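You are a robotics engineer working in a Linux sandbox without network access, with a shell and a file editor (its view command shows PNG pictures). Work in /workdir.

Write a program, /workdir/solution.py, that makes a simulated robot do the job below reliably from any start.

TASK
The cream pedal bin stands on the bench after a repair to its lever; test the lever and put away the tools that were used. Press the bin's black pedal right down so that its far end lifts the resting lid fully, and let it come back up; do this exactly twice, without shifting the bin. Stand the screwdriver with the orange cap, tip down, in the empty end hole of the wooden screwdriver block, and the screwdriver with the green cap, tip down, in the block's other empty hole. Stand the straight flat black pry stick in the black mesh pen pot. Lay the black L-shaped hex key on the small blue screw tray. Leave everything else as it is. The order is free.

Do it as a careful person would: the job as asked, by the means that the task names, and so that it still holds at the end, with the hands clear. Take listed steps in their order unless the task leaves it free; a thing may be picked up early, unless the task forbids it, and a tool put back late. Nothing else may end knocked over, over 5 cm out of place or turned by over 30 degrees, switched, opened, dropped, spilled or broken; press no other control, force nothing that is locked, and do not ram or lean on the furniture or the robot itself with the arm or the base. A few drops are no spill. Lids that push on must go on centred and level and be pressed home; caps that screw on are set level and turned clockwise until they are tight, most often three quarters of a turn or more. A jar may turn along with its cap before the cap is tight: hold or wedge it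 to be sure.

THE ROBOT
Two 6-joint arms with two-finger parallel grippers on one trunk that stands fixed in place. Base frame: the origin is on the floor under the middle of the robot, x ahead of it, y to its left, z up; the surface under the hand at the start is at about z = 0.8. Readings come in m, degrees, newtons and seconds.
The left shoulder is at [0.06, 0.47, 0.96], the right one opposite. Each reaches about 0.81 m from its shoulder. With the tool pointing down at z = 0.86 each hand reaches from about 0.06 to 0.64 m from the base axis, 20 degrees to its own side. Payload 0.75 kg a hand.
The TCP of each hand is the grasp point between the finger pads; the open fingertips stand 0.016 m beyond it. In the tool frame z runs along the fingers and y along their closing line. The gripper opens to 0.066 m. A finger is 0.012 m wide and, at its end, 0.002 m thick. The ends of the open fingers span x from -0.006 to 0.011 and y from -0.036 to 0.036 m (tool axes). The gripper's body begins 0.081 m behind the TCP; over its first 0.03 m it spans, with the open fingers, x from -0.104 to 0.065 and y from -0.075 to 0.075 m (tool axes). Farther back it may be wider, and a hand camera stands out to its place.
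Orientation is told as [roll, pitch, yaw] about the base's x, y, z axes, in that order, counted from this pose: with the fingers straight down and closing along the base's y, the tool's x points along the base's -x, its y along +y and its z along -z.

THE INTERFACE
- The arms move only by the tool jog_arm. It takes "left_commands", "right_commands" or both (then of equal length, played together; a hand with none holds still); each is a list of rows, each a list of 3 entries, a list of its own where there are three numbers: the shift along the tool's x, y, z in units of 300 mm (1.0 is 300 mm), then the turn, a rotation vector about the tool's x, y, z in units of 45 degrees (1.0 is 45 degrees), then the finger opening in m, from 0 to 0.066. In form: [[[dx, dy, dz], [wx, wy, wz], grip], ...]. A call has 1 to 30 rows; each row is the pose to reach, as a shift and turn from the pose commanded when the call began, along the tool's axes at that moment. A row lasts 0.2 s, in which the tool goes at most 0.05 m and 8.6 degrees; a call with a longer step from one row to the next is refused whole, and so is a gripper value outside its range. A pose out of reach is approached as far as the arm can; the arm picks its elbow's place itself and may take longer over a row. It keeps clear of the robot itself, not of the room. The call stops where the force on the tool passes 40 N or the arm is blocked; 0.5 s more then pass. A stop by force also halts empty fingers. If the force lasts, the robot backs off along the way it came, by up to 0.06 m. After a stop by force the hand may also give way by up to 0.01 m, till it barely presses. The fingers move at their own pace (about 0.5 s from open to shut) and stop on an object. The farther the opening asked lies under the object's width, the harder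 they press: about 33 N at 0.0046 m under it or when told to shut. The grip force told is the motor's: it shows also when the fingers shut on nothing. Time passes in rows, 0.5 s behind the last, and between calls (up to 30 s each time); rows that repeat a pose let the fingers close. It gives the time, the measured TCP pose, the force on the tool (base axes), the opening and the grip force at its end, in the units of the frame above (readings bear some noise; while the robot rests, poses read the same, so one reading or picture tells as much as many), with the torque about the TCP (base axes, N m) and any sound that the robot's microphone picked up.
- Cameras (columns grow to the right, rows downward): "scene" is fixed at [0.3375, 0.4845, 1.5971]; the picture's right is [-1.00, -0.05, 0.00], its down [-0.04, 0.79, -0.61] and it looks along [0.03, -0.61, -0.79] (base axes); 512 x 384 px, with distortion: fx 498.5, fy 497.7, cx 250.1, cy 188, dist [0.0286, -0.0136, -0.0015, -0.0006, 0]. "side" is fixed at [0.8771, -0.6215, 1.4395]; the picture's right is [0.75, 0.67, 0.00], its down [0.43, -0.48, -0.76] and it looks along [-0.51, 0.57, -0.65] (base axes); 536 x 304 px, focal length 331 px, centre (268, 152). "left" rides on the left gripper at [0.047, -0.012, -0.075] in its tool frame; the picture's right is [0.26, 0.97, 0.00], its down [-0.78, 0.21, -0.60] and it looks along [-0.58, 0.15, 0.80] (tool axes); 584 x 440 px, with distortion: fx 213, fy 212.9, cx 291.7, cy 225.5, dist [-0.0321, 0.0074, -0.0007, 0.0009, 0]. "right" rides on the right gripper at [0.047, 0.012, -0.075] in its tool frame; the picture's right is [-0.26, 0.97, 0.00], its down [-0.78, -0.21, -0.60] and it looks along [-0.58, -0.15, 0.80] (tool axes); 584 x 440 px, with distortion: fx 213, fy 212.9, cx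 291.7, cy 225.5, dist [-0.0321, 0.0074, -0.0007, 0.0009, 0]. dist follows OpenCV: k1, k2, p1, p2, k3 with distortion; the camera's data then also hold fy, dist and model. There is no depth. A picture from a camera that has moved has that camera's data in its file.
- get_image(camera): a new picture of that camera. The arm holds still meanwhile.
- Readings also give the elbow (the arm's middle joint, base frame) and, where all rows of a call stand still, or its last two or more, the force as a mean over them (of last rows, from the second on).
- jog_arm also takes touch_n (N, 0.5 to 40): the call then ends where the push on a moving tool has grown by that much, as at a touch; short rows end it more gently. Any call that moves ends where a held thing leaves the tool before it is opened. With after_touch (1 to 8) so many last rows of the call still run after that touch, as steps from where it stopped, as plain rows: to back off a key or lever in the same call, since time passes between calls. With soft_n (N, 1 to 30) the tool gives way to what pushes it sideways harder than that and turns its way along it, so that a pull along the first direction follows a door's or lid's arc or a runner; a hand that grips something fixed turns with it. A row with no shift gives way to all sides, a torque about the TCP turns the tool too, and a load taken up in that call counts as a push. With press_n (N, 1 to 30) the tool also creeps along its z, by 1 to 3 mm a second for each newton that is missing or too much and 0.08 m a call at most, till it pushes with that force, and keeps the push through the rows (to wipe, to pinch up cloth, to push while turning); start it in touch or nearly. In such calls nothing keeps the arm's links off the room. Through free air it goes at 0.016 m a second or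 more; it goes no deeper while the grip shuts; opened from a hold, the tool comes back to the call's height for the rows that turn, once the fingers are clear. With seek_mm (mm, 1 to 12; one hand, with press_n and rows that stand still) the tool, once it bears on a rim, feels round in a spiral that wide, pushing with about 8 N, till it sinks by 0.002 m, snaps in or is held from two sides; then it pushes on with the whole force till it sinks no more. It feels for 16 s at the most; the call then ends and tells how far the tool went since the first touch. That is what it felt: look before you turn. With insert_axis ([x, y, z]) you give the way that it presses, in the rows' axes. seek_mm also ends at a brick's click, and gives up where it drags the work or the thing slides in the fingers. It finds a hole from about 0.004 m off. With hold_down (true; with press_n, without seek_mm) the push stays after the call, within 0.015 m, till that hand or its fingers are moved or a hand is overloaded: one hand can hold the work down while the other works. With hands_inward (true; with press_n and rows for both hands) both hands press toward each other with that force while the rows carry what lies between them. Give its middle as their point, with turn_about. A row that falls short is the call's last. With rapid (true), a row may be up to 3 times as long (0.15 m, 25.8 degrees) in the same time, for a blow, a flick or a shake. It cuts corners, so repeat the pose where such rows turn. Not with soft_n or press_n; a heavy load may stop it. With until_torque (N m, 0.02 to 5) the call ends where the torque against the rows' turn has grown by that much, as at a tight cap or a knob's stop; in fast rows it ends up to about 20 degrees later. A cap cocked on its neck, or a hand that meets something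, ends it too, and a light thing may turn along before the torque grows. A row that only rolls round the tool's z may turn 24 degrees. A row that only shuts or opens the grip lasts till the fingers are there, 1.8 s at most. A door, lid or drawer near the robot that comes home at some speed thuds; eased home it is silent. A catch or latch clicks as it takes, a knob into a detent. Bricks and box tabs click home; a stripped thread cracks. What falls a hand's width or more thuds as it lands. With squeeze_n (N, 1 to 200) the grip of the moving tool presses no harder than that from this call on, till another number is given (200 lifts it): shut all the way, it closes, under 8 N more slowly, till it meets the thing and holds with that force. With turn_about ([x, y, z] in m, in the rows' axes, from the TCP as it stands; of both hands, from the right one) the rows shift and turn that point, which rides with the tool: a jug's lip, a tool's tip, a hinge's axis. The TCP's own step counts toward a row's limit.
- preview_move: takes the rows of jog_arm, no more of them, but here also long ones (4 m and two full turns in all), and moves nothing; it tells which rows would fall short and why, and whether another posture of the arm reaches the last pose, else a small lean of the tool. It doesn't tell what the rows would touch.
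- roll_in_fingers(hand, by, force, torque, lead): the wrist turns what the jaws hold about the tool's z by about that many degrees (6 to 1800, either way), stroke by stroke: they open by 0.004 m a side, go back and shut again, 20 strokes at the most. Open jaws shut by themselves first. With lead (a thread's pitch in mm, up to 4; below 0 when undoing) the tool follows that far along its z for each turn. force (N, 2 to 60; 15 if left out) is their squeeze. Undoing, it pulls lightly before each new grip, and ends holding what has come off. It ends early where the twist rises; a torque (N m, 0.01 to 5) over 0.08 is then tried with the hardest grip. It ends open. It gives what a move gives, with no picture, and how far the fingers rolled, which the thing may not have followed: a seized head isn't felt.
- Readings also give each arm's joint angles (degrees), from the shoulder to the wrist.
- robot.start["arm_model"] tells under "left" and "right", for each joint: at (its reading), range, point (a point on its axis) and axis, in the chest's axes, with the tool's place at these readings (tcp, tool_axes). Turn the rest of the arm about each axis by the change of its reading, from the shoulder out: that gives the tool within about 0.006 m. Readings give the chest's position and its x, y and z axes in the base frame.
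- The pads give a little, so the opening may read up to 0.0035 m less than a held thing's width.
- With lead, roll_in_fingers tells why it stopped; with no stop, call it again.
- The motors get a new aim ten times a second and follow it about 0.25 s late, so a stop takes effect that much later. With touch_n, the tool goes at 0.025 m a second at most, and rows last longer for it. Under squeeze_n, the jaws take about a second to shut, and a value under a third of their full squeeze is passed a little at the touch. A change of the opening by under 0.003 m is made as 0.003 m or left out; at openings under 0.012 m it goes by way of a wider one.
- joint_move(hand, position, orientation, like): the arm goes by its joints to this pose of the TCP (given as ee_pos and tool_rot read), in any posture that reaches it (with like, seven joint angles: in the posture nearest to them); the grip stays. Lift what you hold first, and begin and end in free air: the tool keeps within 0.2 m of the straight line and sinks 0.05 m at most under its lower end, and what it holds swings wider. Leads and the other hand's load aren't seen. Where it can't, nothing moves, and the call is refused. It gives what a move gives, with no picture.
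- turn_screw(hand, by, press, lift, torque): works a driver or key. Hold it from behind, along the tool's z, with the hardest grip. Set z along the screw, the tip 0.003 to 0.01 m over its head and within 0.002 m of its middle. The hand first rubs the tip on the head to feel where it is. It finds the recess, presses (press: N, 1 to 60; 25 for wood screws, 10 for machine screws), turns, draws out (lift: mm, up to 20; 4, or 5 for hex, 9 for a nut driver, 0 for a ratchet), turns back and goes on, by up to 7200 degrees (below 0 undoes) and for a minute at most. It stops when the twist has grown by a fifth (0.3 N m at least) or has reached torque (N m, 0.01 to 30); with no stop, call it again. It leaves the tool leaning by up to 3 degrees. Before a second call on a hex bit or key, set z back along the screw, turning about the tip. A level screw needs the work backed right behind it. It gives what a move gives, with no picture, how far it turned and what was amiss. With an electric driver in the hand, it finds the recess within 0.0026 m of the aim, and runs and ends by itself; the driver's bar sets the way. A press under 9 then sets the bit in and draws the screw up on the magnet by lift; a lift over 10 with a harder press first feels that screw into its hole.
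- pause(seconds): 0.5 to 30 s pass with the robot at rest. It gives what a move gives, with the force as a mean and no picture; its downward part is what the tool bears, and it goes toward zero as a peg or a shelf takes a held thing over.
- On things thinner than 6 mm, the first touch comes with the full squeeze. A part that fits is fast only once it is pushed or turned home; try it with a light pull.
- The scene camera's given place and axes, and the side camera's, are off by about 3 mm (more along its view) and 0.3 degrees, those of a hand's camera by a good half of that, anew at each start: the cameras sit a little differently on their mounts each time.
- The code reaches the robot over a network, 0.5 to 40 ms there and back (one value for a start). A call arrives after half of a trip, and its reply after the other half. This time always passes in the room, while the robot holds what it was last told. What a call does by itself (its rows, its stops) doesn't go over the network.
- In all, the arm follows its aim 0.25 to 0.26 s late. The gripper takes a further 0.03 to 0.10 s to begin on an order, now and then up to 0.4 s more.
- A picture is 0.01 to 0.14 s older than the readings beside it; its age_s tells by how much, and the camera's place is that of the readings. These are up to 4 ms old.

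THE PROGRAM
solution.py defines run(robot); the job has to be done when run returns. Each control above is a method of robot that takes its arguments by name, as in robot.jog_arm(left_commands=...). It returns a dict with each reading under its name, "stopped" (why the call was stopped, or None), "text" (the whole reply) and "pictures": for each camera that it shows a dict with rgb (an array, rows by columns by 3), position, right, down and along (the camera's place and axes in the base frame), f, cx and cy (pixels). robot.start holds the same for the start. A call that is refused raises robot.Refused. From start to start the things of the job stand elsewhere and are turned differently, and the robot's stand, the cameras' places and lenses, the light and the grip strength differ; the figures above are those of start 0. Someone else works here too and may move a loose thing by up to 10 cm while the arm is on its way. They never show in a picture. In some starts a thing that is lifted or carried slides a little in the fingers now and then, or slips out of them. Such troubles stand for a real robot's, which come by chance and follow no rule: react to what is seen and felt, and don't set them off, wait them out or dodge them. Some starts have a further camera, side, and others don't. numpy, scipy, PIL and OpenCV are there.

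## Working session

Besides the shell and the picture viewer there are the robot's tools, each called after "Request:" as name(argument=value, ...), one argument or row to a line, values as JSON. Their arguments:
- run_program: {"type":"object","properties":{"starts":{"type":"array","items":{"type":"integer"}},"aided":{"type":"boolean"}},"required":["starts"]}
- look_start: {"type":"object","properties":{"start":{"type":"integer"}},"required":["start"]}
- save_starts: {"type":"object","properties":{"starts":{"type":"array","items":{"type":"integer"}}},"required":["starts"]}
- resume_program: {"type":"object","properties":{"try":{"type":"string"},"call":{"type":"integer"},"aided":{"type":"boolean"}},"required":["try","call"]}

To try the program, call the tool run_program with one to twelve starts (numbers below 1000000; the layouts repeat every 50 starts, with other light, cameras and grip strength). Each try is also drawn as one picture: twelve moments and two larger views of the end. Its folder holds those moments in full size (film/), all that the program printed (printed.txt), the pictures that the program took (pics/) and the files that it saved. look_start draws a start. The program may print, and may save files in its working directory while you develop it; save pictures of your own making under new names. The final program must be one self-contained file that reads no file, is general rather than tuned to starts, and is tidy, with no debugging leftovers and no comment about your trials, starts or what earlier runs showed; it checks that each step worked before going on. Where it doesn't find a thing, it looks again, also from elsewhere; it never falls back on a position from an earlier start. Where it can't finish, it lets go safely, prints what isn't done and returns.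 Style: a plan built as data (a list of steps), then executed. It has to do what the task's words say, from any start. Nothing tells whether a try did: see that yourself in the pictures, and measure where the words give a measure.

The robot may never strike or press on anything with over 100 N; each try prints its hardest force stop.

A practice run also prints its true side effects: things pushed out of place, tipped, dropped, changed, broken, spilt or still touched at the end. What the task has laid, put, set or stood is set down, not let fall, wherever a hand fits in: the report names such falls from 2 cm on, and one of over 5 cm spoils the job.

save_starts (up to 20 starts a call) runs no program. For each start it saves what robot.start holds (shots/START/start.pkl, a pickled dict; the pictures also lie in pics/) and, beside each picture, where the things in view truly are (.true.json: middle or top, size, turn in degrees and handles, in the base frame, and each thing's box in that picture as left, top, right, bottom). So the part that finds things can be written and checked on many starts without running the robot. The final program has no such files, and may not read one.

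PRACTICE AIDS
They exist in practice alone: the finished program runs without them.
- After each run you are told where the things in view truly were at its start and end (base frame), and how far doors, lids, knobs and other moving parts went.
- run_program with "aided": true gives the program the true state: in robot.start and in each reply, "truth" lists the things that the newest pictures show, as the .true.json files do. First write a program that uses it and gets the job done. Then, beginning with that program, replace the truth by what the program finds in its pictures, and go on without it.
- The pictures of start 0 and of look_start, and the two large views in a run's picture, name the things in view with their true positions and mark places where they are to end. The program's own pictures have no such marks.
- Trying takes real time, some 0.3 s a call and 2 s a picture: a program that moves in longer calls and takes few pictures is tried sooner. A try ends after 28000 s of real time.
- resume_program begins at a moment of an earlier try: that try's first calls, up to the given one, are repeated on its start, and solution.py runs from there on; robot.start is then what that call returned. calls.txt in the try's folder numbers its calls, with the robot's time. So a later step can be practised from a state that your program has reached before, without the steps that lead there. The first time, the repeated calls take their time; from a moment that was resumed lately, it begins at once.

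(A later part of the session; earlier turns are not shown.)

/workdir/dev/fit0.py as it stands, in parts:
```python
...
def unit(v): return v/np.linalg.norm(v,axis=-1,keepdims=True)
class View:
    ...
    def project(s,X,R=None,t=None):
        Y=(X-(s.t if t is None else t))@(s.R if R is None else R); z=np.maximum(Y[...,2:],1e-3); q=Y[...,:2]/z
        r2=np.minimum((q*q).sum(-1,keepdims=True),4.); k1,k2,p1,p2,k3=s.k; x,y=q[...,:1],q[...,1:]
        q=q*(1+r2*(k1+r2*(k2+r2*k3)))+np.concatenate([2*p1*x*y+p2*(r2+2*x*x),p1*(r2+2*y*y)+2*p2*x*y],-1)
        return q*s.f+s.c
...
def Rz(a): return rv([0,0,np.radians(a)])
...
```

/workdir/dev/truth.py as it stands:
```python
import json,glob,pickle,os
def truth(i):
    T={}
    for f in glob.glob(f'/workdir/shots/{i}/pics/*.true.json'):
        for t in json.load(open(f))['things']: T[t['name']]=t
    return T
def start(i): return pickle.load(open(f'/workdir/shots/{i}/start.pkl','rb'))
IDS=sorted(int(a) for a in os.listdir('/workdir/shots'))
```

View /workdir/start0/pics/000_scene.png

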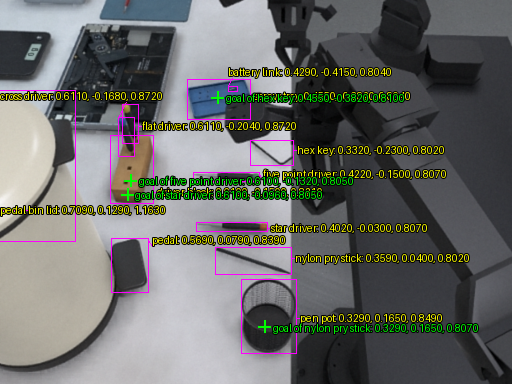

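```bash
cd /workdir; cat dev/mont.py; P=runs/006_start0/pics; python dev/mont.py dev/s0.png 3 1 $P/004_right.png $P/006_right.png $P/011_right.png $P/016_right.png $P/018_right.png $P/023_right.png $P/026_right.png $P/028_right.png $P/031_right.png; python -c "
import sys; sys.path.insert(0,'dev')
from truth import *
for k,v in truth(0).items(): print(k,{a:b for a,b in v.items() if a not in('name','box')})
"; cat runs/006_start0/printed.txt | tail -30
```

```text
import cv2,sys,numpy as np
out=sys.argv[1]; cols=int(sys.argv[2]); sc=float(sys.argv[3]); ims=[]
for f in sys.argv[4:]:
    im=cv2.imread(f); c=np.zeros((440,584,3),np.uint8); im=im[:440,:584]; c[:im.shape[0],:im.shape[1]]=im
    c=cv2.resize(c,None,fx=sc,fy=sc,interpolation=cv2.INTER_CUBIC if sc>1 else cv2.INTER_AREA); cv2.putText(c,f.split('/')[-1][:-4],(4,16),0,0.5,(0,0,255),1); ims.append(c)
while len(ims)%cols: ims.append(ims[0]*0)
cv2.imwrite(out,np.vstack([np.hstack(ims[i:i+cols]) for i in range(0,len(ims),cols)]))
star driver {'centre': [0.402, -0.03, 0.807], 'size': [0.014, 0.014, 0.135], 'yaw': -90.0, 'tilt': 90, 'foot_top_z': [0.8, 0.814]}
orange driver's hole {'top': [0.61, -0.096, 0.805], 'size': [0.008, 0.008], 'yaw': -90.0}
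five point driver {'centre': [0.422, -0.15, 0.807], 'size': [0.014, 0.014, 0.135], 'yaw': -90.0, 'tilt': 90, 'foot_top_z': [0.8, 0.814]}
green driver's hole {'top': [0.61, -0.132, 0.805], 'size': [0.008, 0.008], 'yaw': -90.0}
nylon pry stick {'centre': [0.359, 0.04, 0.802], 'size': [0.142, 0.006, 0.004], 'yaw': 162.0, 'tilt': 0, 'foot_top_z': [0.8, 0.804]}
pen pot {'centre': [0.329, 0.165, 0.849], 'size': [0.08, 0.08, 0.098], 'yaw': -157.0, 'tilt': 0, 'foot_top_z': [0.8, 0.898]}
hex key {'centre': [0.332, -0.23, 0.802], 'size': [0.095, 0.036, 0.005], 'yaw': 136.0, 'tilt': 0, 'foot_top_z': [0.8, 0.805], 'handles': [[0.349, -0.226, 0.802]]}
screw tray {'centre': [0.455, -0.382, 0.804], 'size': [0.14, 0.1, 0.009], 'yaw': -163.0, 'tilt': 0, 'foot_top_z': [0.8, 0.809]}
pedal {'centre': [0.569, 0.079, 0.839], 'handles': [[0.566, 0.078, 0.844]], 'moves': 'turns', 'axis': [0.34, -0.94, 0.0], 'pivot': [0.799, 0.162, 0.836], 'now': -0.0, 'shut_open': [0.0, 6.0]}
flat driver {'centre': [0.611, -0.204, 0.872], 'size': [0.014, 0.014, 0.135], 'yaw': -90.0, 'tilt': 1, 'foot_top_z': [0.805, 0.94]}
cross driver {'centre': [0.611, -0.168, 0.872], 'size': [0.014, 0.014, 0.135], 'yaw': -90.0, 'tilt': 1, 'foot_top_z': [0.805, 0.94]}
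battery link {'centre': [0.429, -0.415, 0.804], 'size': [0.021, 0.008, 0.002], 'yaw': -155.0, 'tilt': 0, 'foot_top_z': [0.803, 0.805]}
driver block {'centre': [0.61, -0.15, 0.821], 'size': [0.144, 0.052, 0.042], 'yaw': -90.0, 'tilt': 0, 'foot_top_z': [0.8, 0.842]}
pedal bin lid {'centre': [0.709, 0.129, 1.163], 'handles': [[0.581, 0.083, 1.151]], 'moves': 'turns', 'axis': [-0.34, 0.94, 0.0], 'pivot': [0.827, 0.173, 1.149], 'now': -0.0, 'shut_open': [0.0, 94.0]}
slow right 84.9 lag [ 0.2 -0.3 -0.5  0.4  0.1 -0.2] F [0.8, 4.0, 4.3] None
[0.5194, -0.0979, 1.0056]
    [0.5194, -0.0981, 1.0051] [-0.2, 3.4, 3.4]
slow right 87.8 lag [ 0.1 -0.5 -0.4  0.4 -0.3 -0.4] F [0.2, 0.7, 4.1] None
[0.5198, -0.0986, 1.0036]
    [0.5197, -0.0986, 1.0029] [0.3, -0.7, 5.0]
slow right 90.7 lag [ 0.1 -0.7 -0.4  0.7 -0.6 -0.6] F [0.1, 0.8, 6.4] None
[0.5197, -0.0982, 1.0006]
    [0.5197, -0.0983, 1.0001] [0.0, 0.6, 5.5]
slow right 93.6 lag [ 0.1 -0.5 -0.4  0.6 -0.6 -0.5] F [0.2, 0.0, 5.7] None
[0.5196, -0.0983, 0.9963]
    [0.5195, -0.0984, 0.9959] [-0.2, -0.6, 4.4]
slow right 96.5 lag [ 0.1 -0.4 -0.3  0.6 -0.8 -0.5] F [-1.1, -2.7, 5.1] None
[0.5197, -0.0979, 0.9921]
    [0.5198, -0.0981, 0.9919] [-2.0, -2.1, 5.7]
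slow right 99.4 lag [ 0.1 -0.6 -0.4  0.5 -0.7 -0.4] F [0.1, -0.4, 6.2] None
[0.5199, -0.0978, 0.9902]
    [0.52, -0.098, 0.9899] [-0.3, -0.2, 4.7]
slow right 102.2 lag [ 0.  -0.5 -0.3  0.4 -0.7 -0.3] F [0.0, -0.5, 5.7] None
[0.5201, -0.0981, 0.9864]
    [0.5201, -0.0984, 0.9861] [2.0, 2.0, 4.7]
slow right 105.1 lag [ 0.  -0.6 -0.4  0.4 -0.6 -0.3] F [0.5, 1.0, 5.7] None
[0.5198, -0.0983, 0.9844]
    [0.5201, -0.0986, 0.9839] [-0.1, 0.0, 4.7]
slow right 108.0 lag [ 0.  -0.3 -0.3  0.4 -0.7 -0.3] F [-2.4, -2.7, 5.0] None
[0.5203, -0.0986, 0.9789]
    [0.5203, -0.0986, 0.9787] [-2.4, -3.0, 4.9]
slow right 110.9 lag [ 0.  -0.6 -0.3  0.3 -0.6 -0.3] F [2.9, 3.3, 5.8] None
[0.5203, -0.0986, 0.9785]
    [0.5203, -0.0989, 0.9782] [0.9, 2.5, 5.6]
```

View /workdir/dev/s0.png

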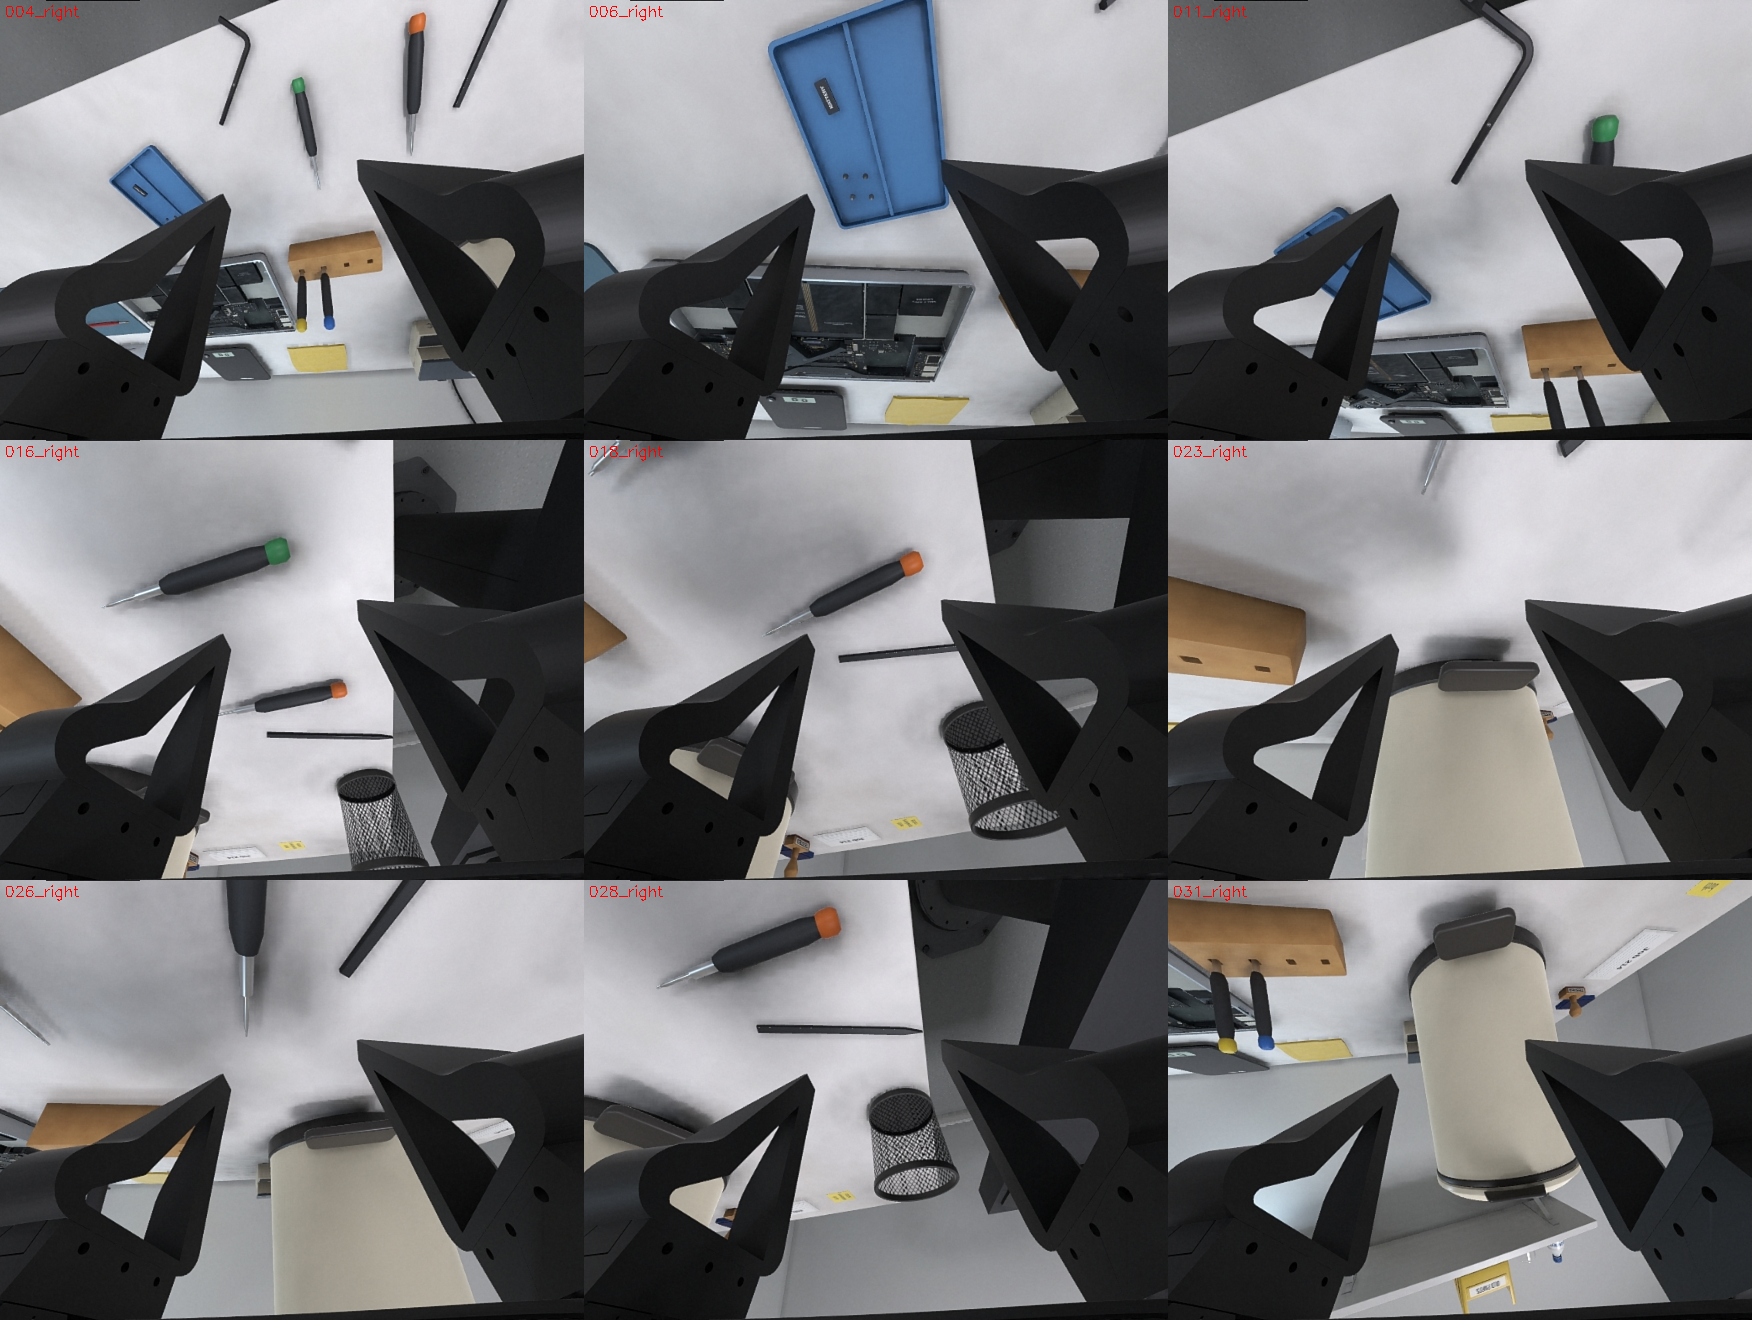

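```bash
cd /workdir; cat > dev/rect.py <<'E'
import sys,pickle; sys.path.insert(0,'/workdir/dev')
from fit0 import *; from truth import *; from probe_head import rotm; from kin import *
L=pickle.load(open('runs/006_start0/log.pkl','rb')); T=truth(0); V=[]
off={'right':np.radians([-0.2,1.0,-1.3,-0.7,2.7,0]),'left':np.radians([-1,0.1,0.2,2.6,-0.9,-2.4])}
for tag,o in L:
    if 'left_ee_pos' in o: last=o
    for c,p in o.get('pictures',{}).items():
        if c not in off: continue
        v=View(p); q=q6(c,last[c+'_joint angles']); a,A=fk(c,q); b,B=fk(c,q+off[c]); Q=B@A.T; v.R=Q@v.R; v.t=b+Q@(v.t-a); V.append(v)
def rect(v,name,z,w,h,res,yaw=0):
    t=T[name]; R=Rz(t.get('yaw',0)+yaw); xs=np.arange(-w,w,res); ys=np.arange(h,-h,-res); X,Y=np.meshgrid(xs,ys)
    P=np.array(t['centre'])*[1,1,0]+np.stack([X,Y,X*0+z],-1)@R.T; u=v.project(P).astype(np.float32)
    im=cv2.remap(v.p['rgb'][:,:,::-1].copy(),u[...,0],u[...,1],cv2.INTER_CUBIC); im=(255*(im/255.)**0.7).astype(np.uint8)
    for x in np.arange(-0.2,0.2,0.01):
        i=int(round((x+w)/res)); j=int(round((h-x)/res)); col=(0,0,255) if abs(x)<1e-6 else (0,160,0)
        for y in np.arange(-0.2,0.2,0.01): cv2.circle(im,(i,int(round((h-y)/res))),1,col,-1)
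    return im
if __name__=='__main__':
    a=[rect(V[7],'five point driver',0.807,0.08,0.02,0.0001,90),rect(V[13],'star driver',0.807,0.08,0.02,0.0001,90),rect(V[13],'nylon pry stick',0.802,0.08,0.015,0.0001),rect(V[5],'hex key',0.8025,0.08,0.03,0.0001)]
    cv2.imwrite('dev/s0.png',np.vstack(a))
    a=[rect(V[3],'screw tray',0.809,0.08,0.06,0.0002),rect(V[4],'screw tray',0.803,0.08,0.06,0.0002)]
    b=[rect(V[14],'pedal',0.844,0.08,0.06,0.0002,200),rect(V[14],'driver block',0.842,0.08,0.06,0.0002)]
    cv2.imwrite('dev/s1.png',np.vstack([np.hstack(a),np.hstack(b)]))
E
python dev/rect.py
```

```text
(no output)
```

View /workdir/dev/s0.png

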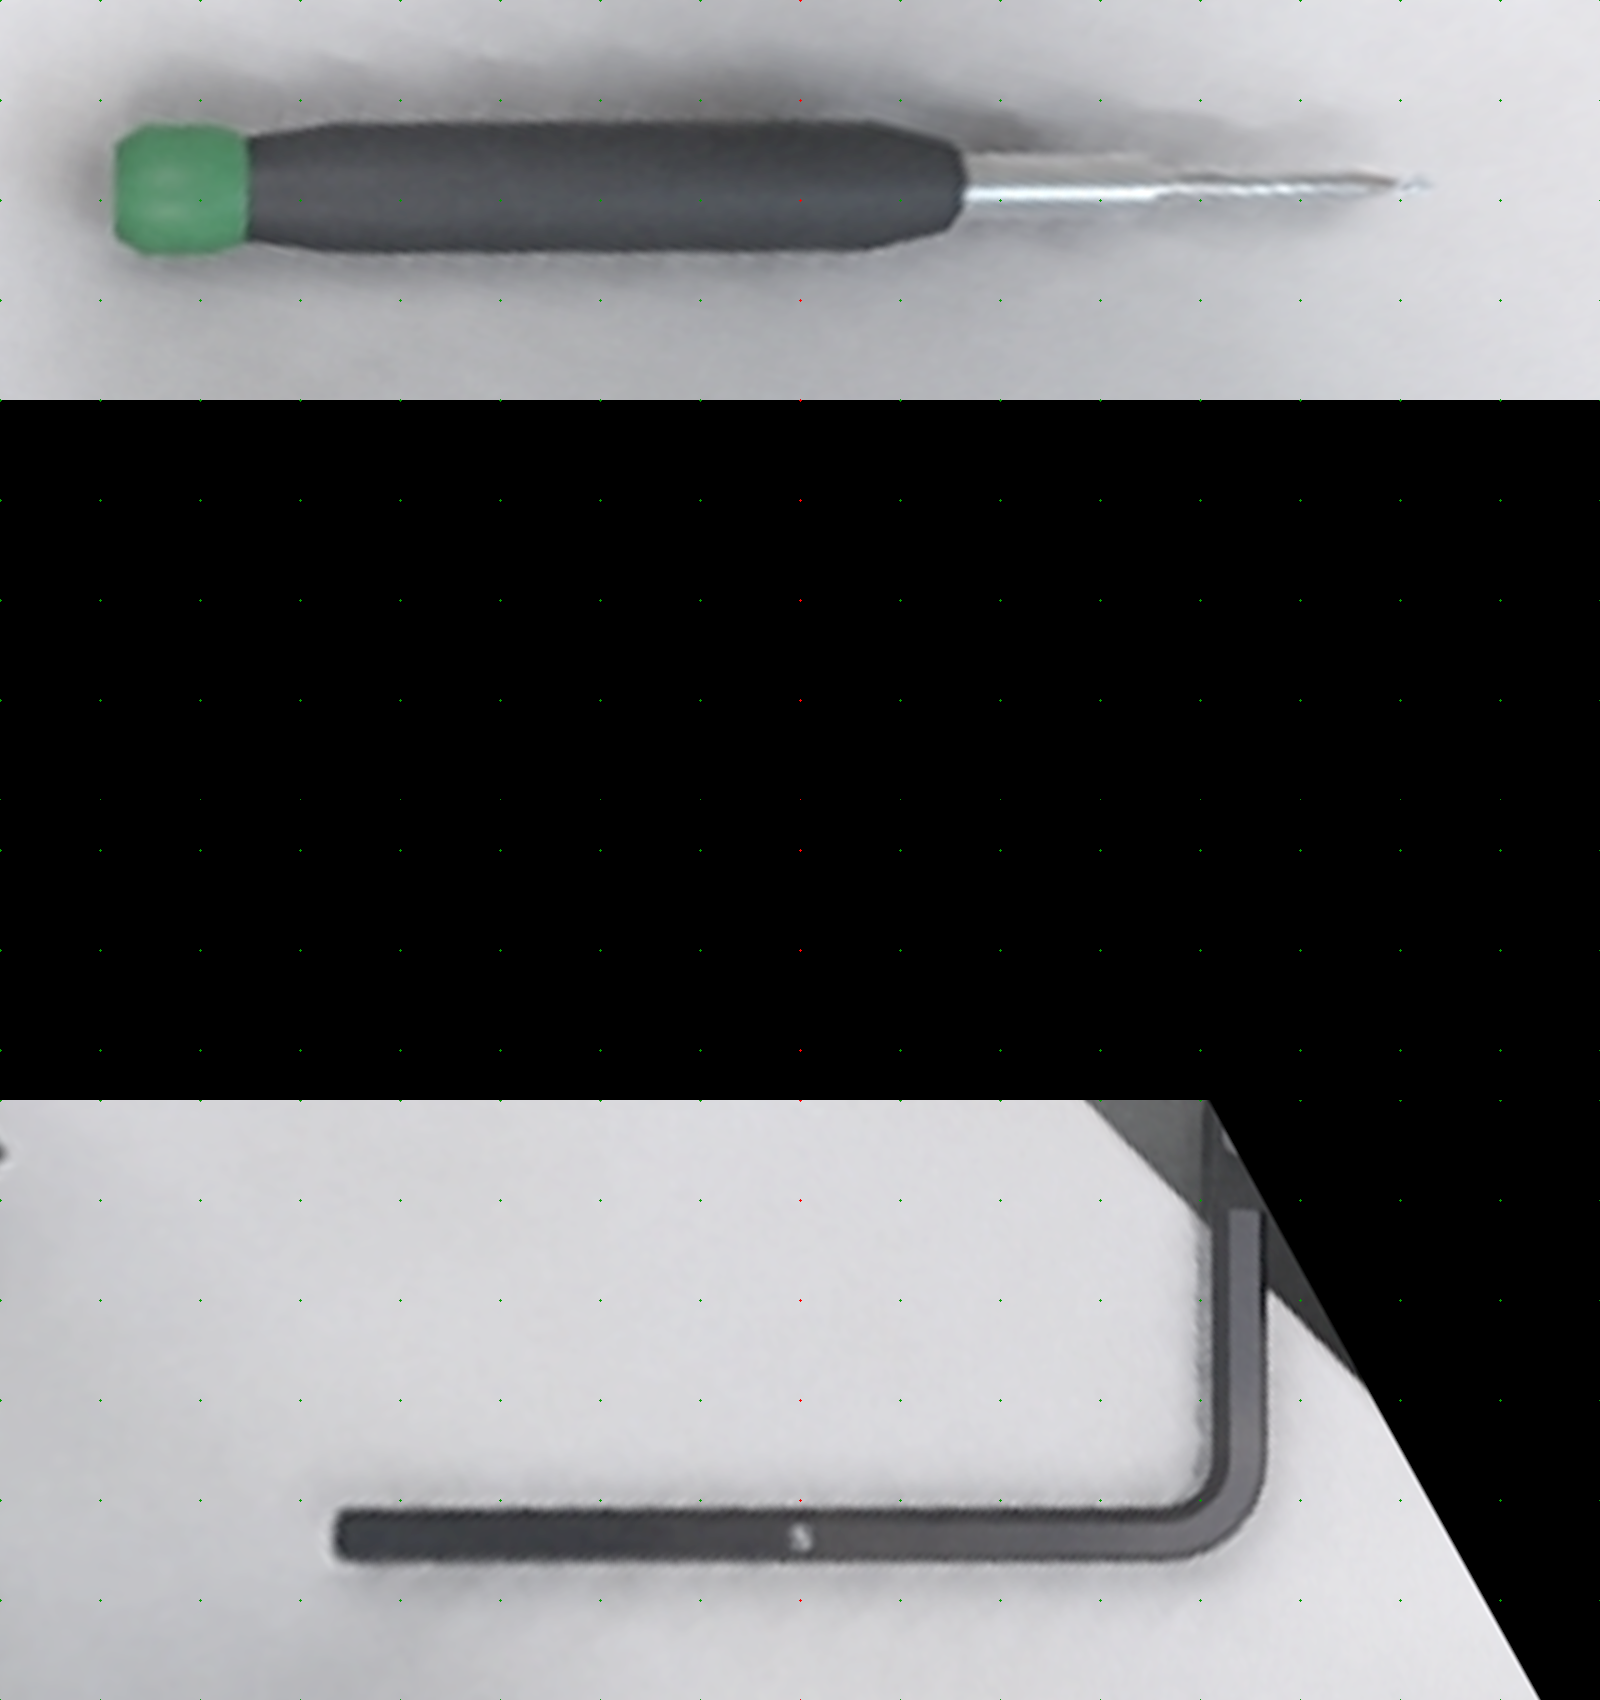

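View /workdir/dev/s1.png

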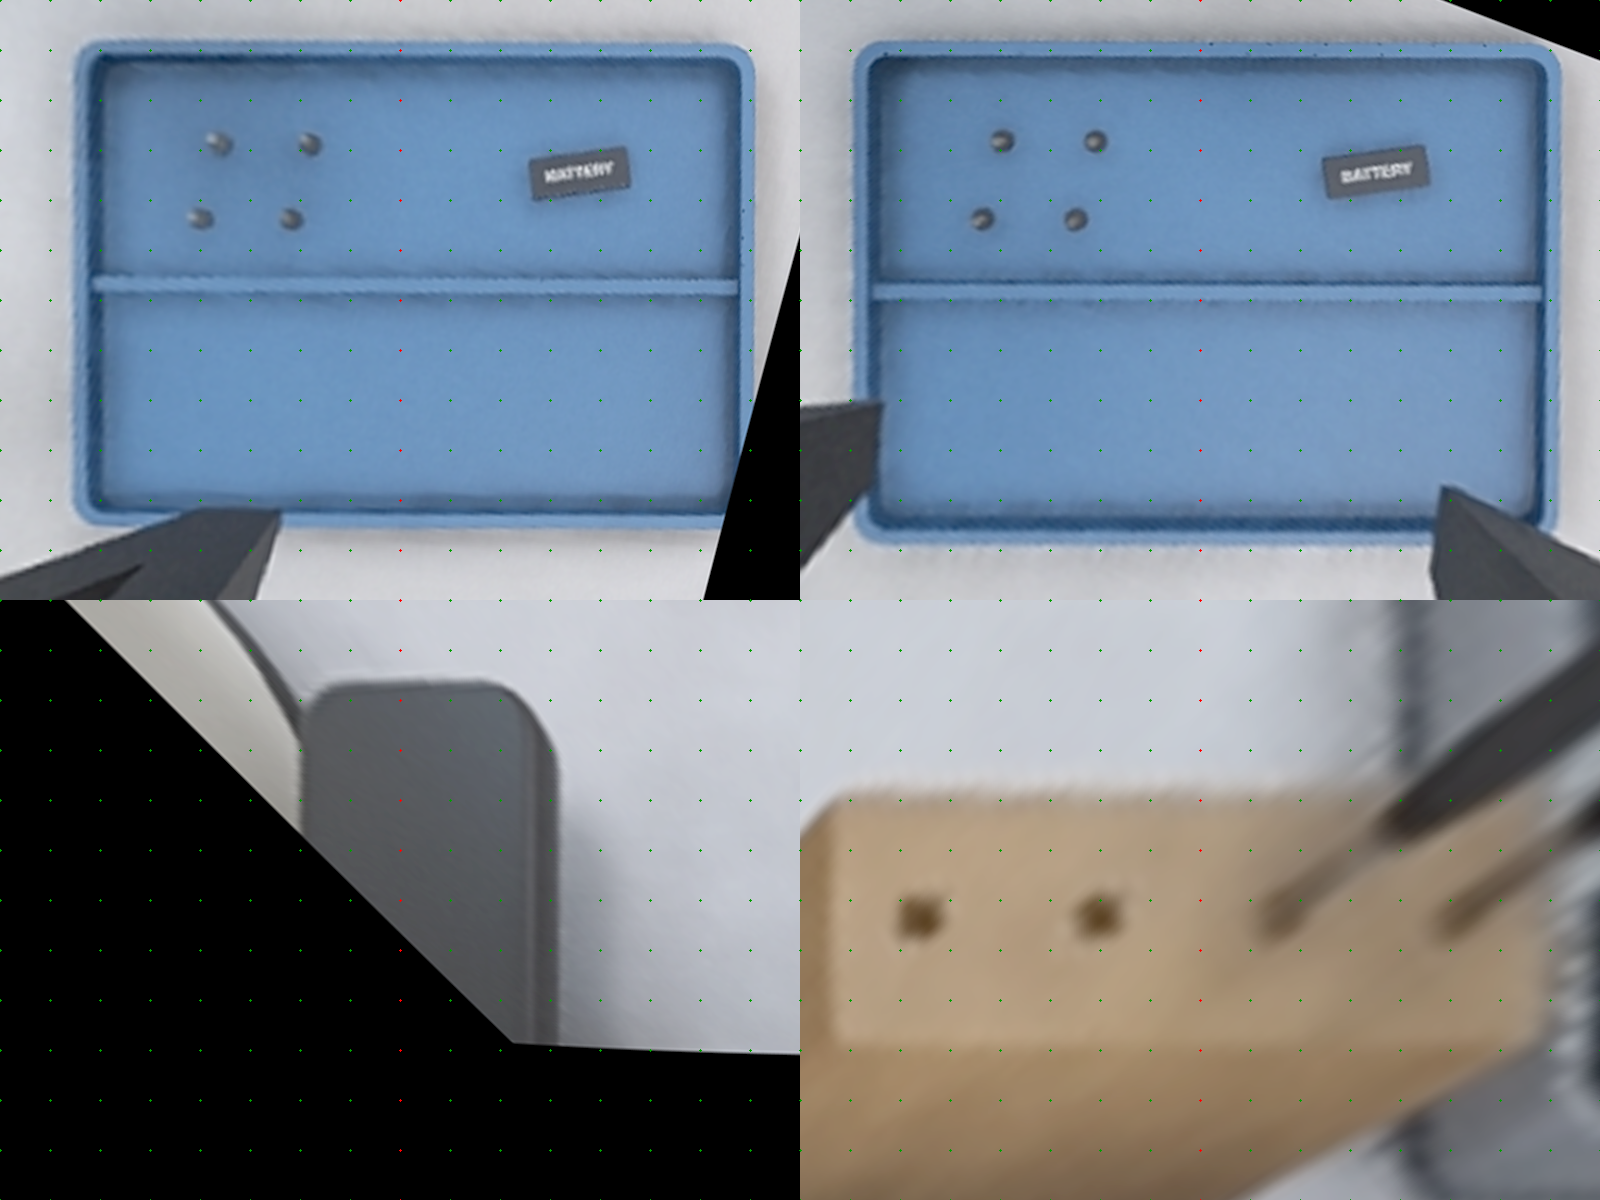

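```bash
cd /workdir; cat > dev/rect2.py <<'E'
from rect import *
def side(v,c,w,z0,z1,res):
    d=unit(np.cross([0,0,1],np.array(c)-v.t)); xs=np.arange(-w,w,res); zs=np.arange(z1,z0,-res); X,Z=np.meshgrid(xs,zs)
    P=np.array([c[0],c[1],0])+X[...,None]*d+Z[...,None]*[0,0,1.]; u=v.project(P).astype(np.float32)
    im=cv2.remap(v.p['rgb'][:,:,::-1].copy(),u[...,0],u[...,1],cv2.INTER_CUBIC); im=(255*(im/255.)**0.7).astype(np.uint8)
    for x in np.arange(-0.2,0.2,0.01):
        for z in np.arange(0.8,1.2,0.01): cv2.circle(im,(int(round((x+w)/res)),int(round((z1-z)/res))),1,(0,0,255) if abs(x)<1e-6 or round(z*100)%10==0 else (0,160,0),-1)
    return im
a=[rect(V[11],'star driver',0.807,0.08,0.015,0.0001,90),rect(V[12],'star driver',0.807,0.08,0.015,0.0001,90),rect(V[12],'nylon pry stick',0.802,0.08,0.01,0.0001)]
b=np.hstack([rect(V[13],'pedal',0.844,0.08,0.06,0.0002,200),rect(V[10],'pedal',0.844,0.08,0.06,0.0002,200)])
cv2.imwrite('dev/s0.png',np.vstack(a+[b]))
a=[rect(V[12],'pen pot',0.898,0.06,0.06,0.0003),rect(V[12],'pen pot',0.80,0.06,0.06,0.0003),side(V[8],T['pen pot']['centre'],0.06,0.79,0.91,0.0003),side(V[7],T['pen pot']['centre'],0.06,0.79,0.91,0.0003)]
a=[x[:400,:400] for x in a]
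b=[side(V[13],T['pedal bin lid']['centre'],0.2,0.75,1.3,0.0005)[:1100,:800],cv2.resize(V[13].p['rgb'][:330,220:460,::-1].copy(),(800,1100),interpolation=cv2.INTER_CUBIC)[::-1,::-1]]
cv2.imwrite('dev/s1.png',np.vstack([np.hstack(a),np.hstack(b)]))
E
PYTHONPATH=dev python dev/rect2.py
```

```text
Traceback (most recent call last):
  File "/workdir/dev/rect2.py", line 1, in <module>
    from rect import *
  File "/workdir/dev/rect.py", line 2, in <module>
    from fit0 import *; from truth import *; from probe_head import rotm; from kin import *
    ^^^^^^^^^^^^^^^^^^
  File "/workdir/dev/fit0.py", line 1, in <module>
    import numpy as np, cv2, itertools
ModuleNotFoundError: No module named 'cv2'
```

View /workdir/dev/s0.png

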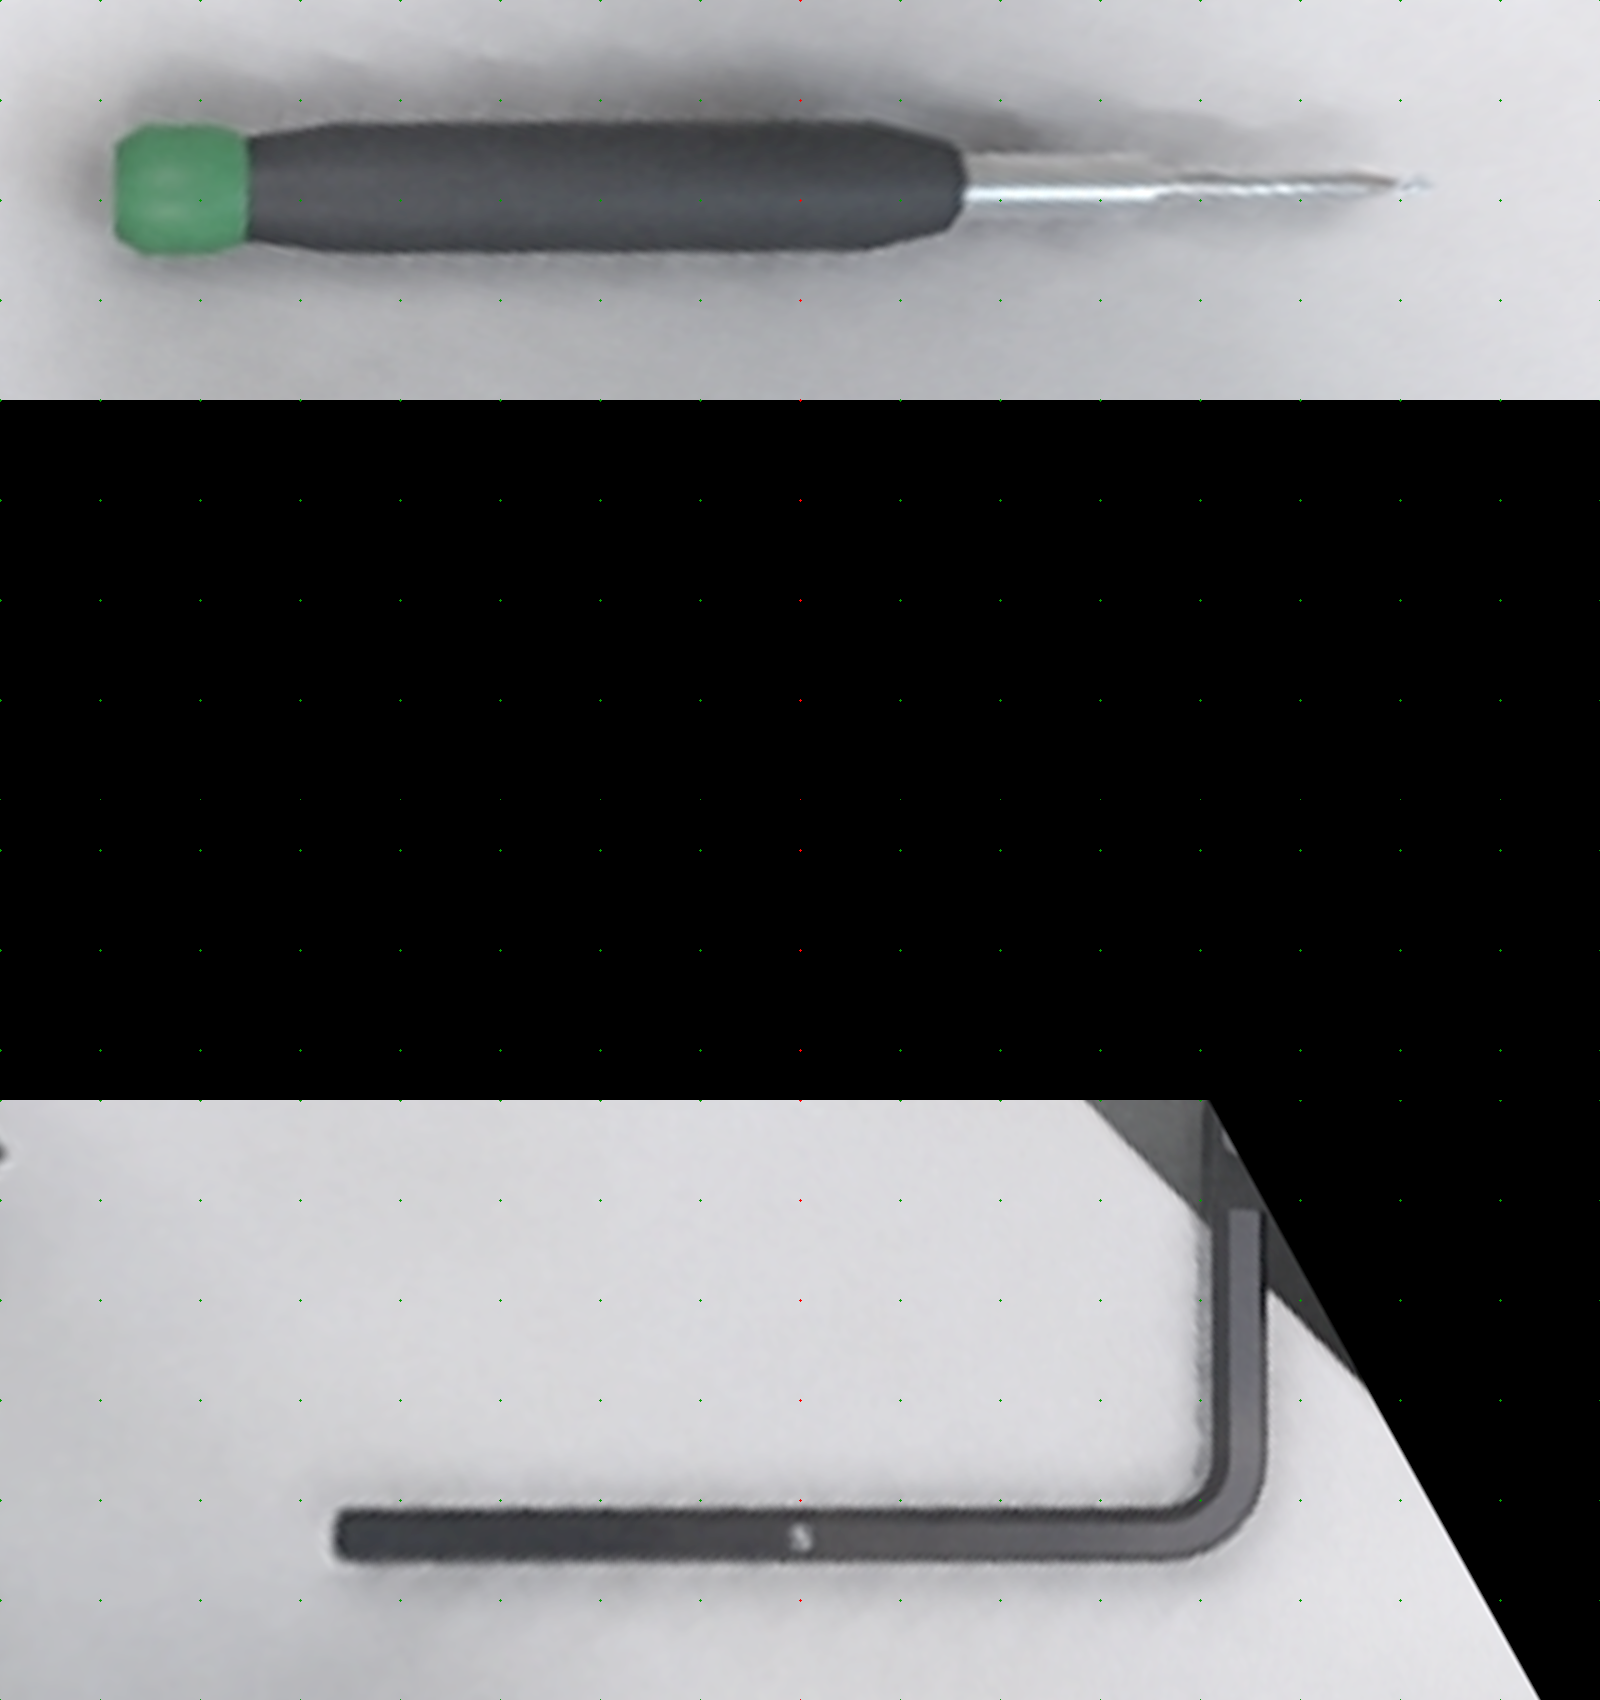

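View /workdir/dev/s1.png

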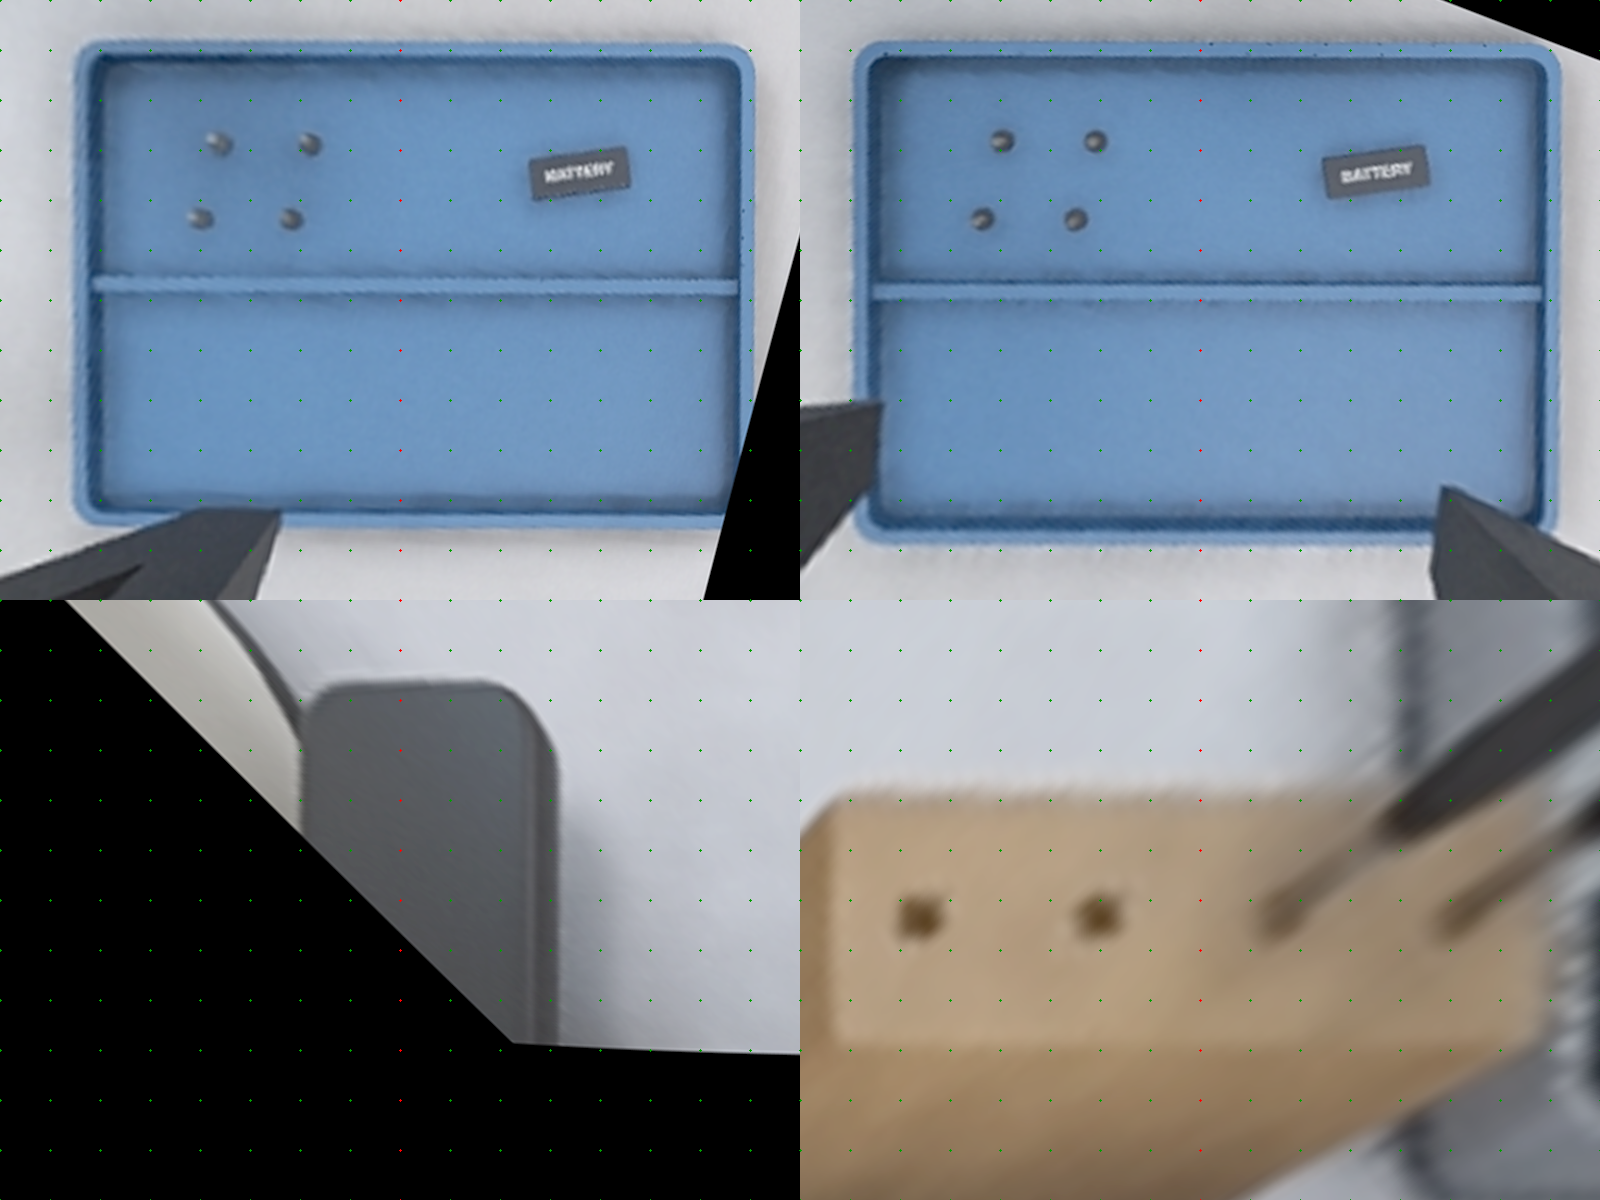

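```bash
cd /workdir; python dev/rect2.py && python - <<'E'
import cv2
for n in('s0','s1'):
    im=cv2.imread(f'dev/{n}.png'); cv2.imwrite(f'dev/{n}.png',cv2.resize(im,None,fx=0.75,fy=0.75,interpolation=cv2.INTER_AREA))
E
```

```text
(no output)
```

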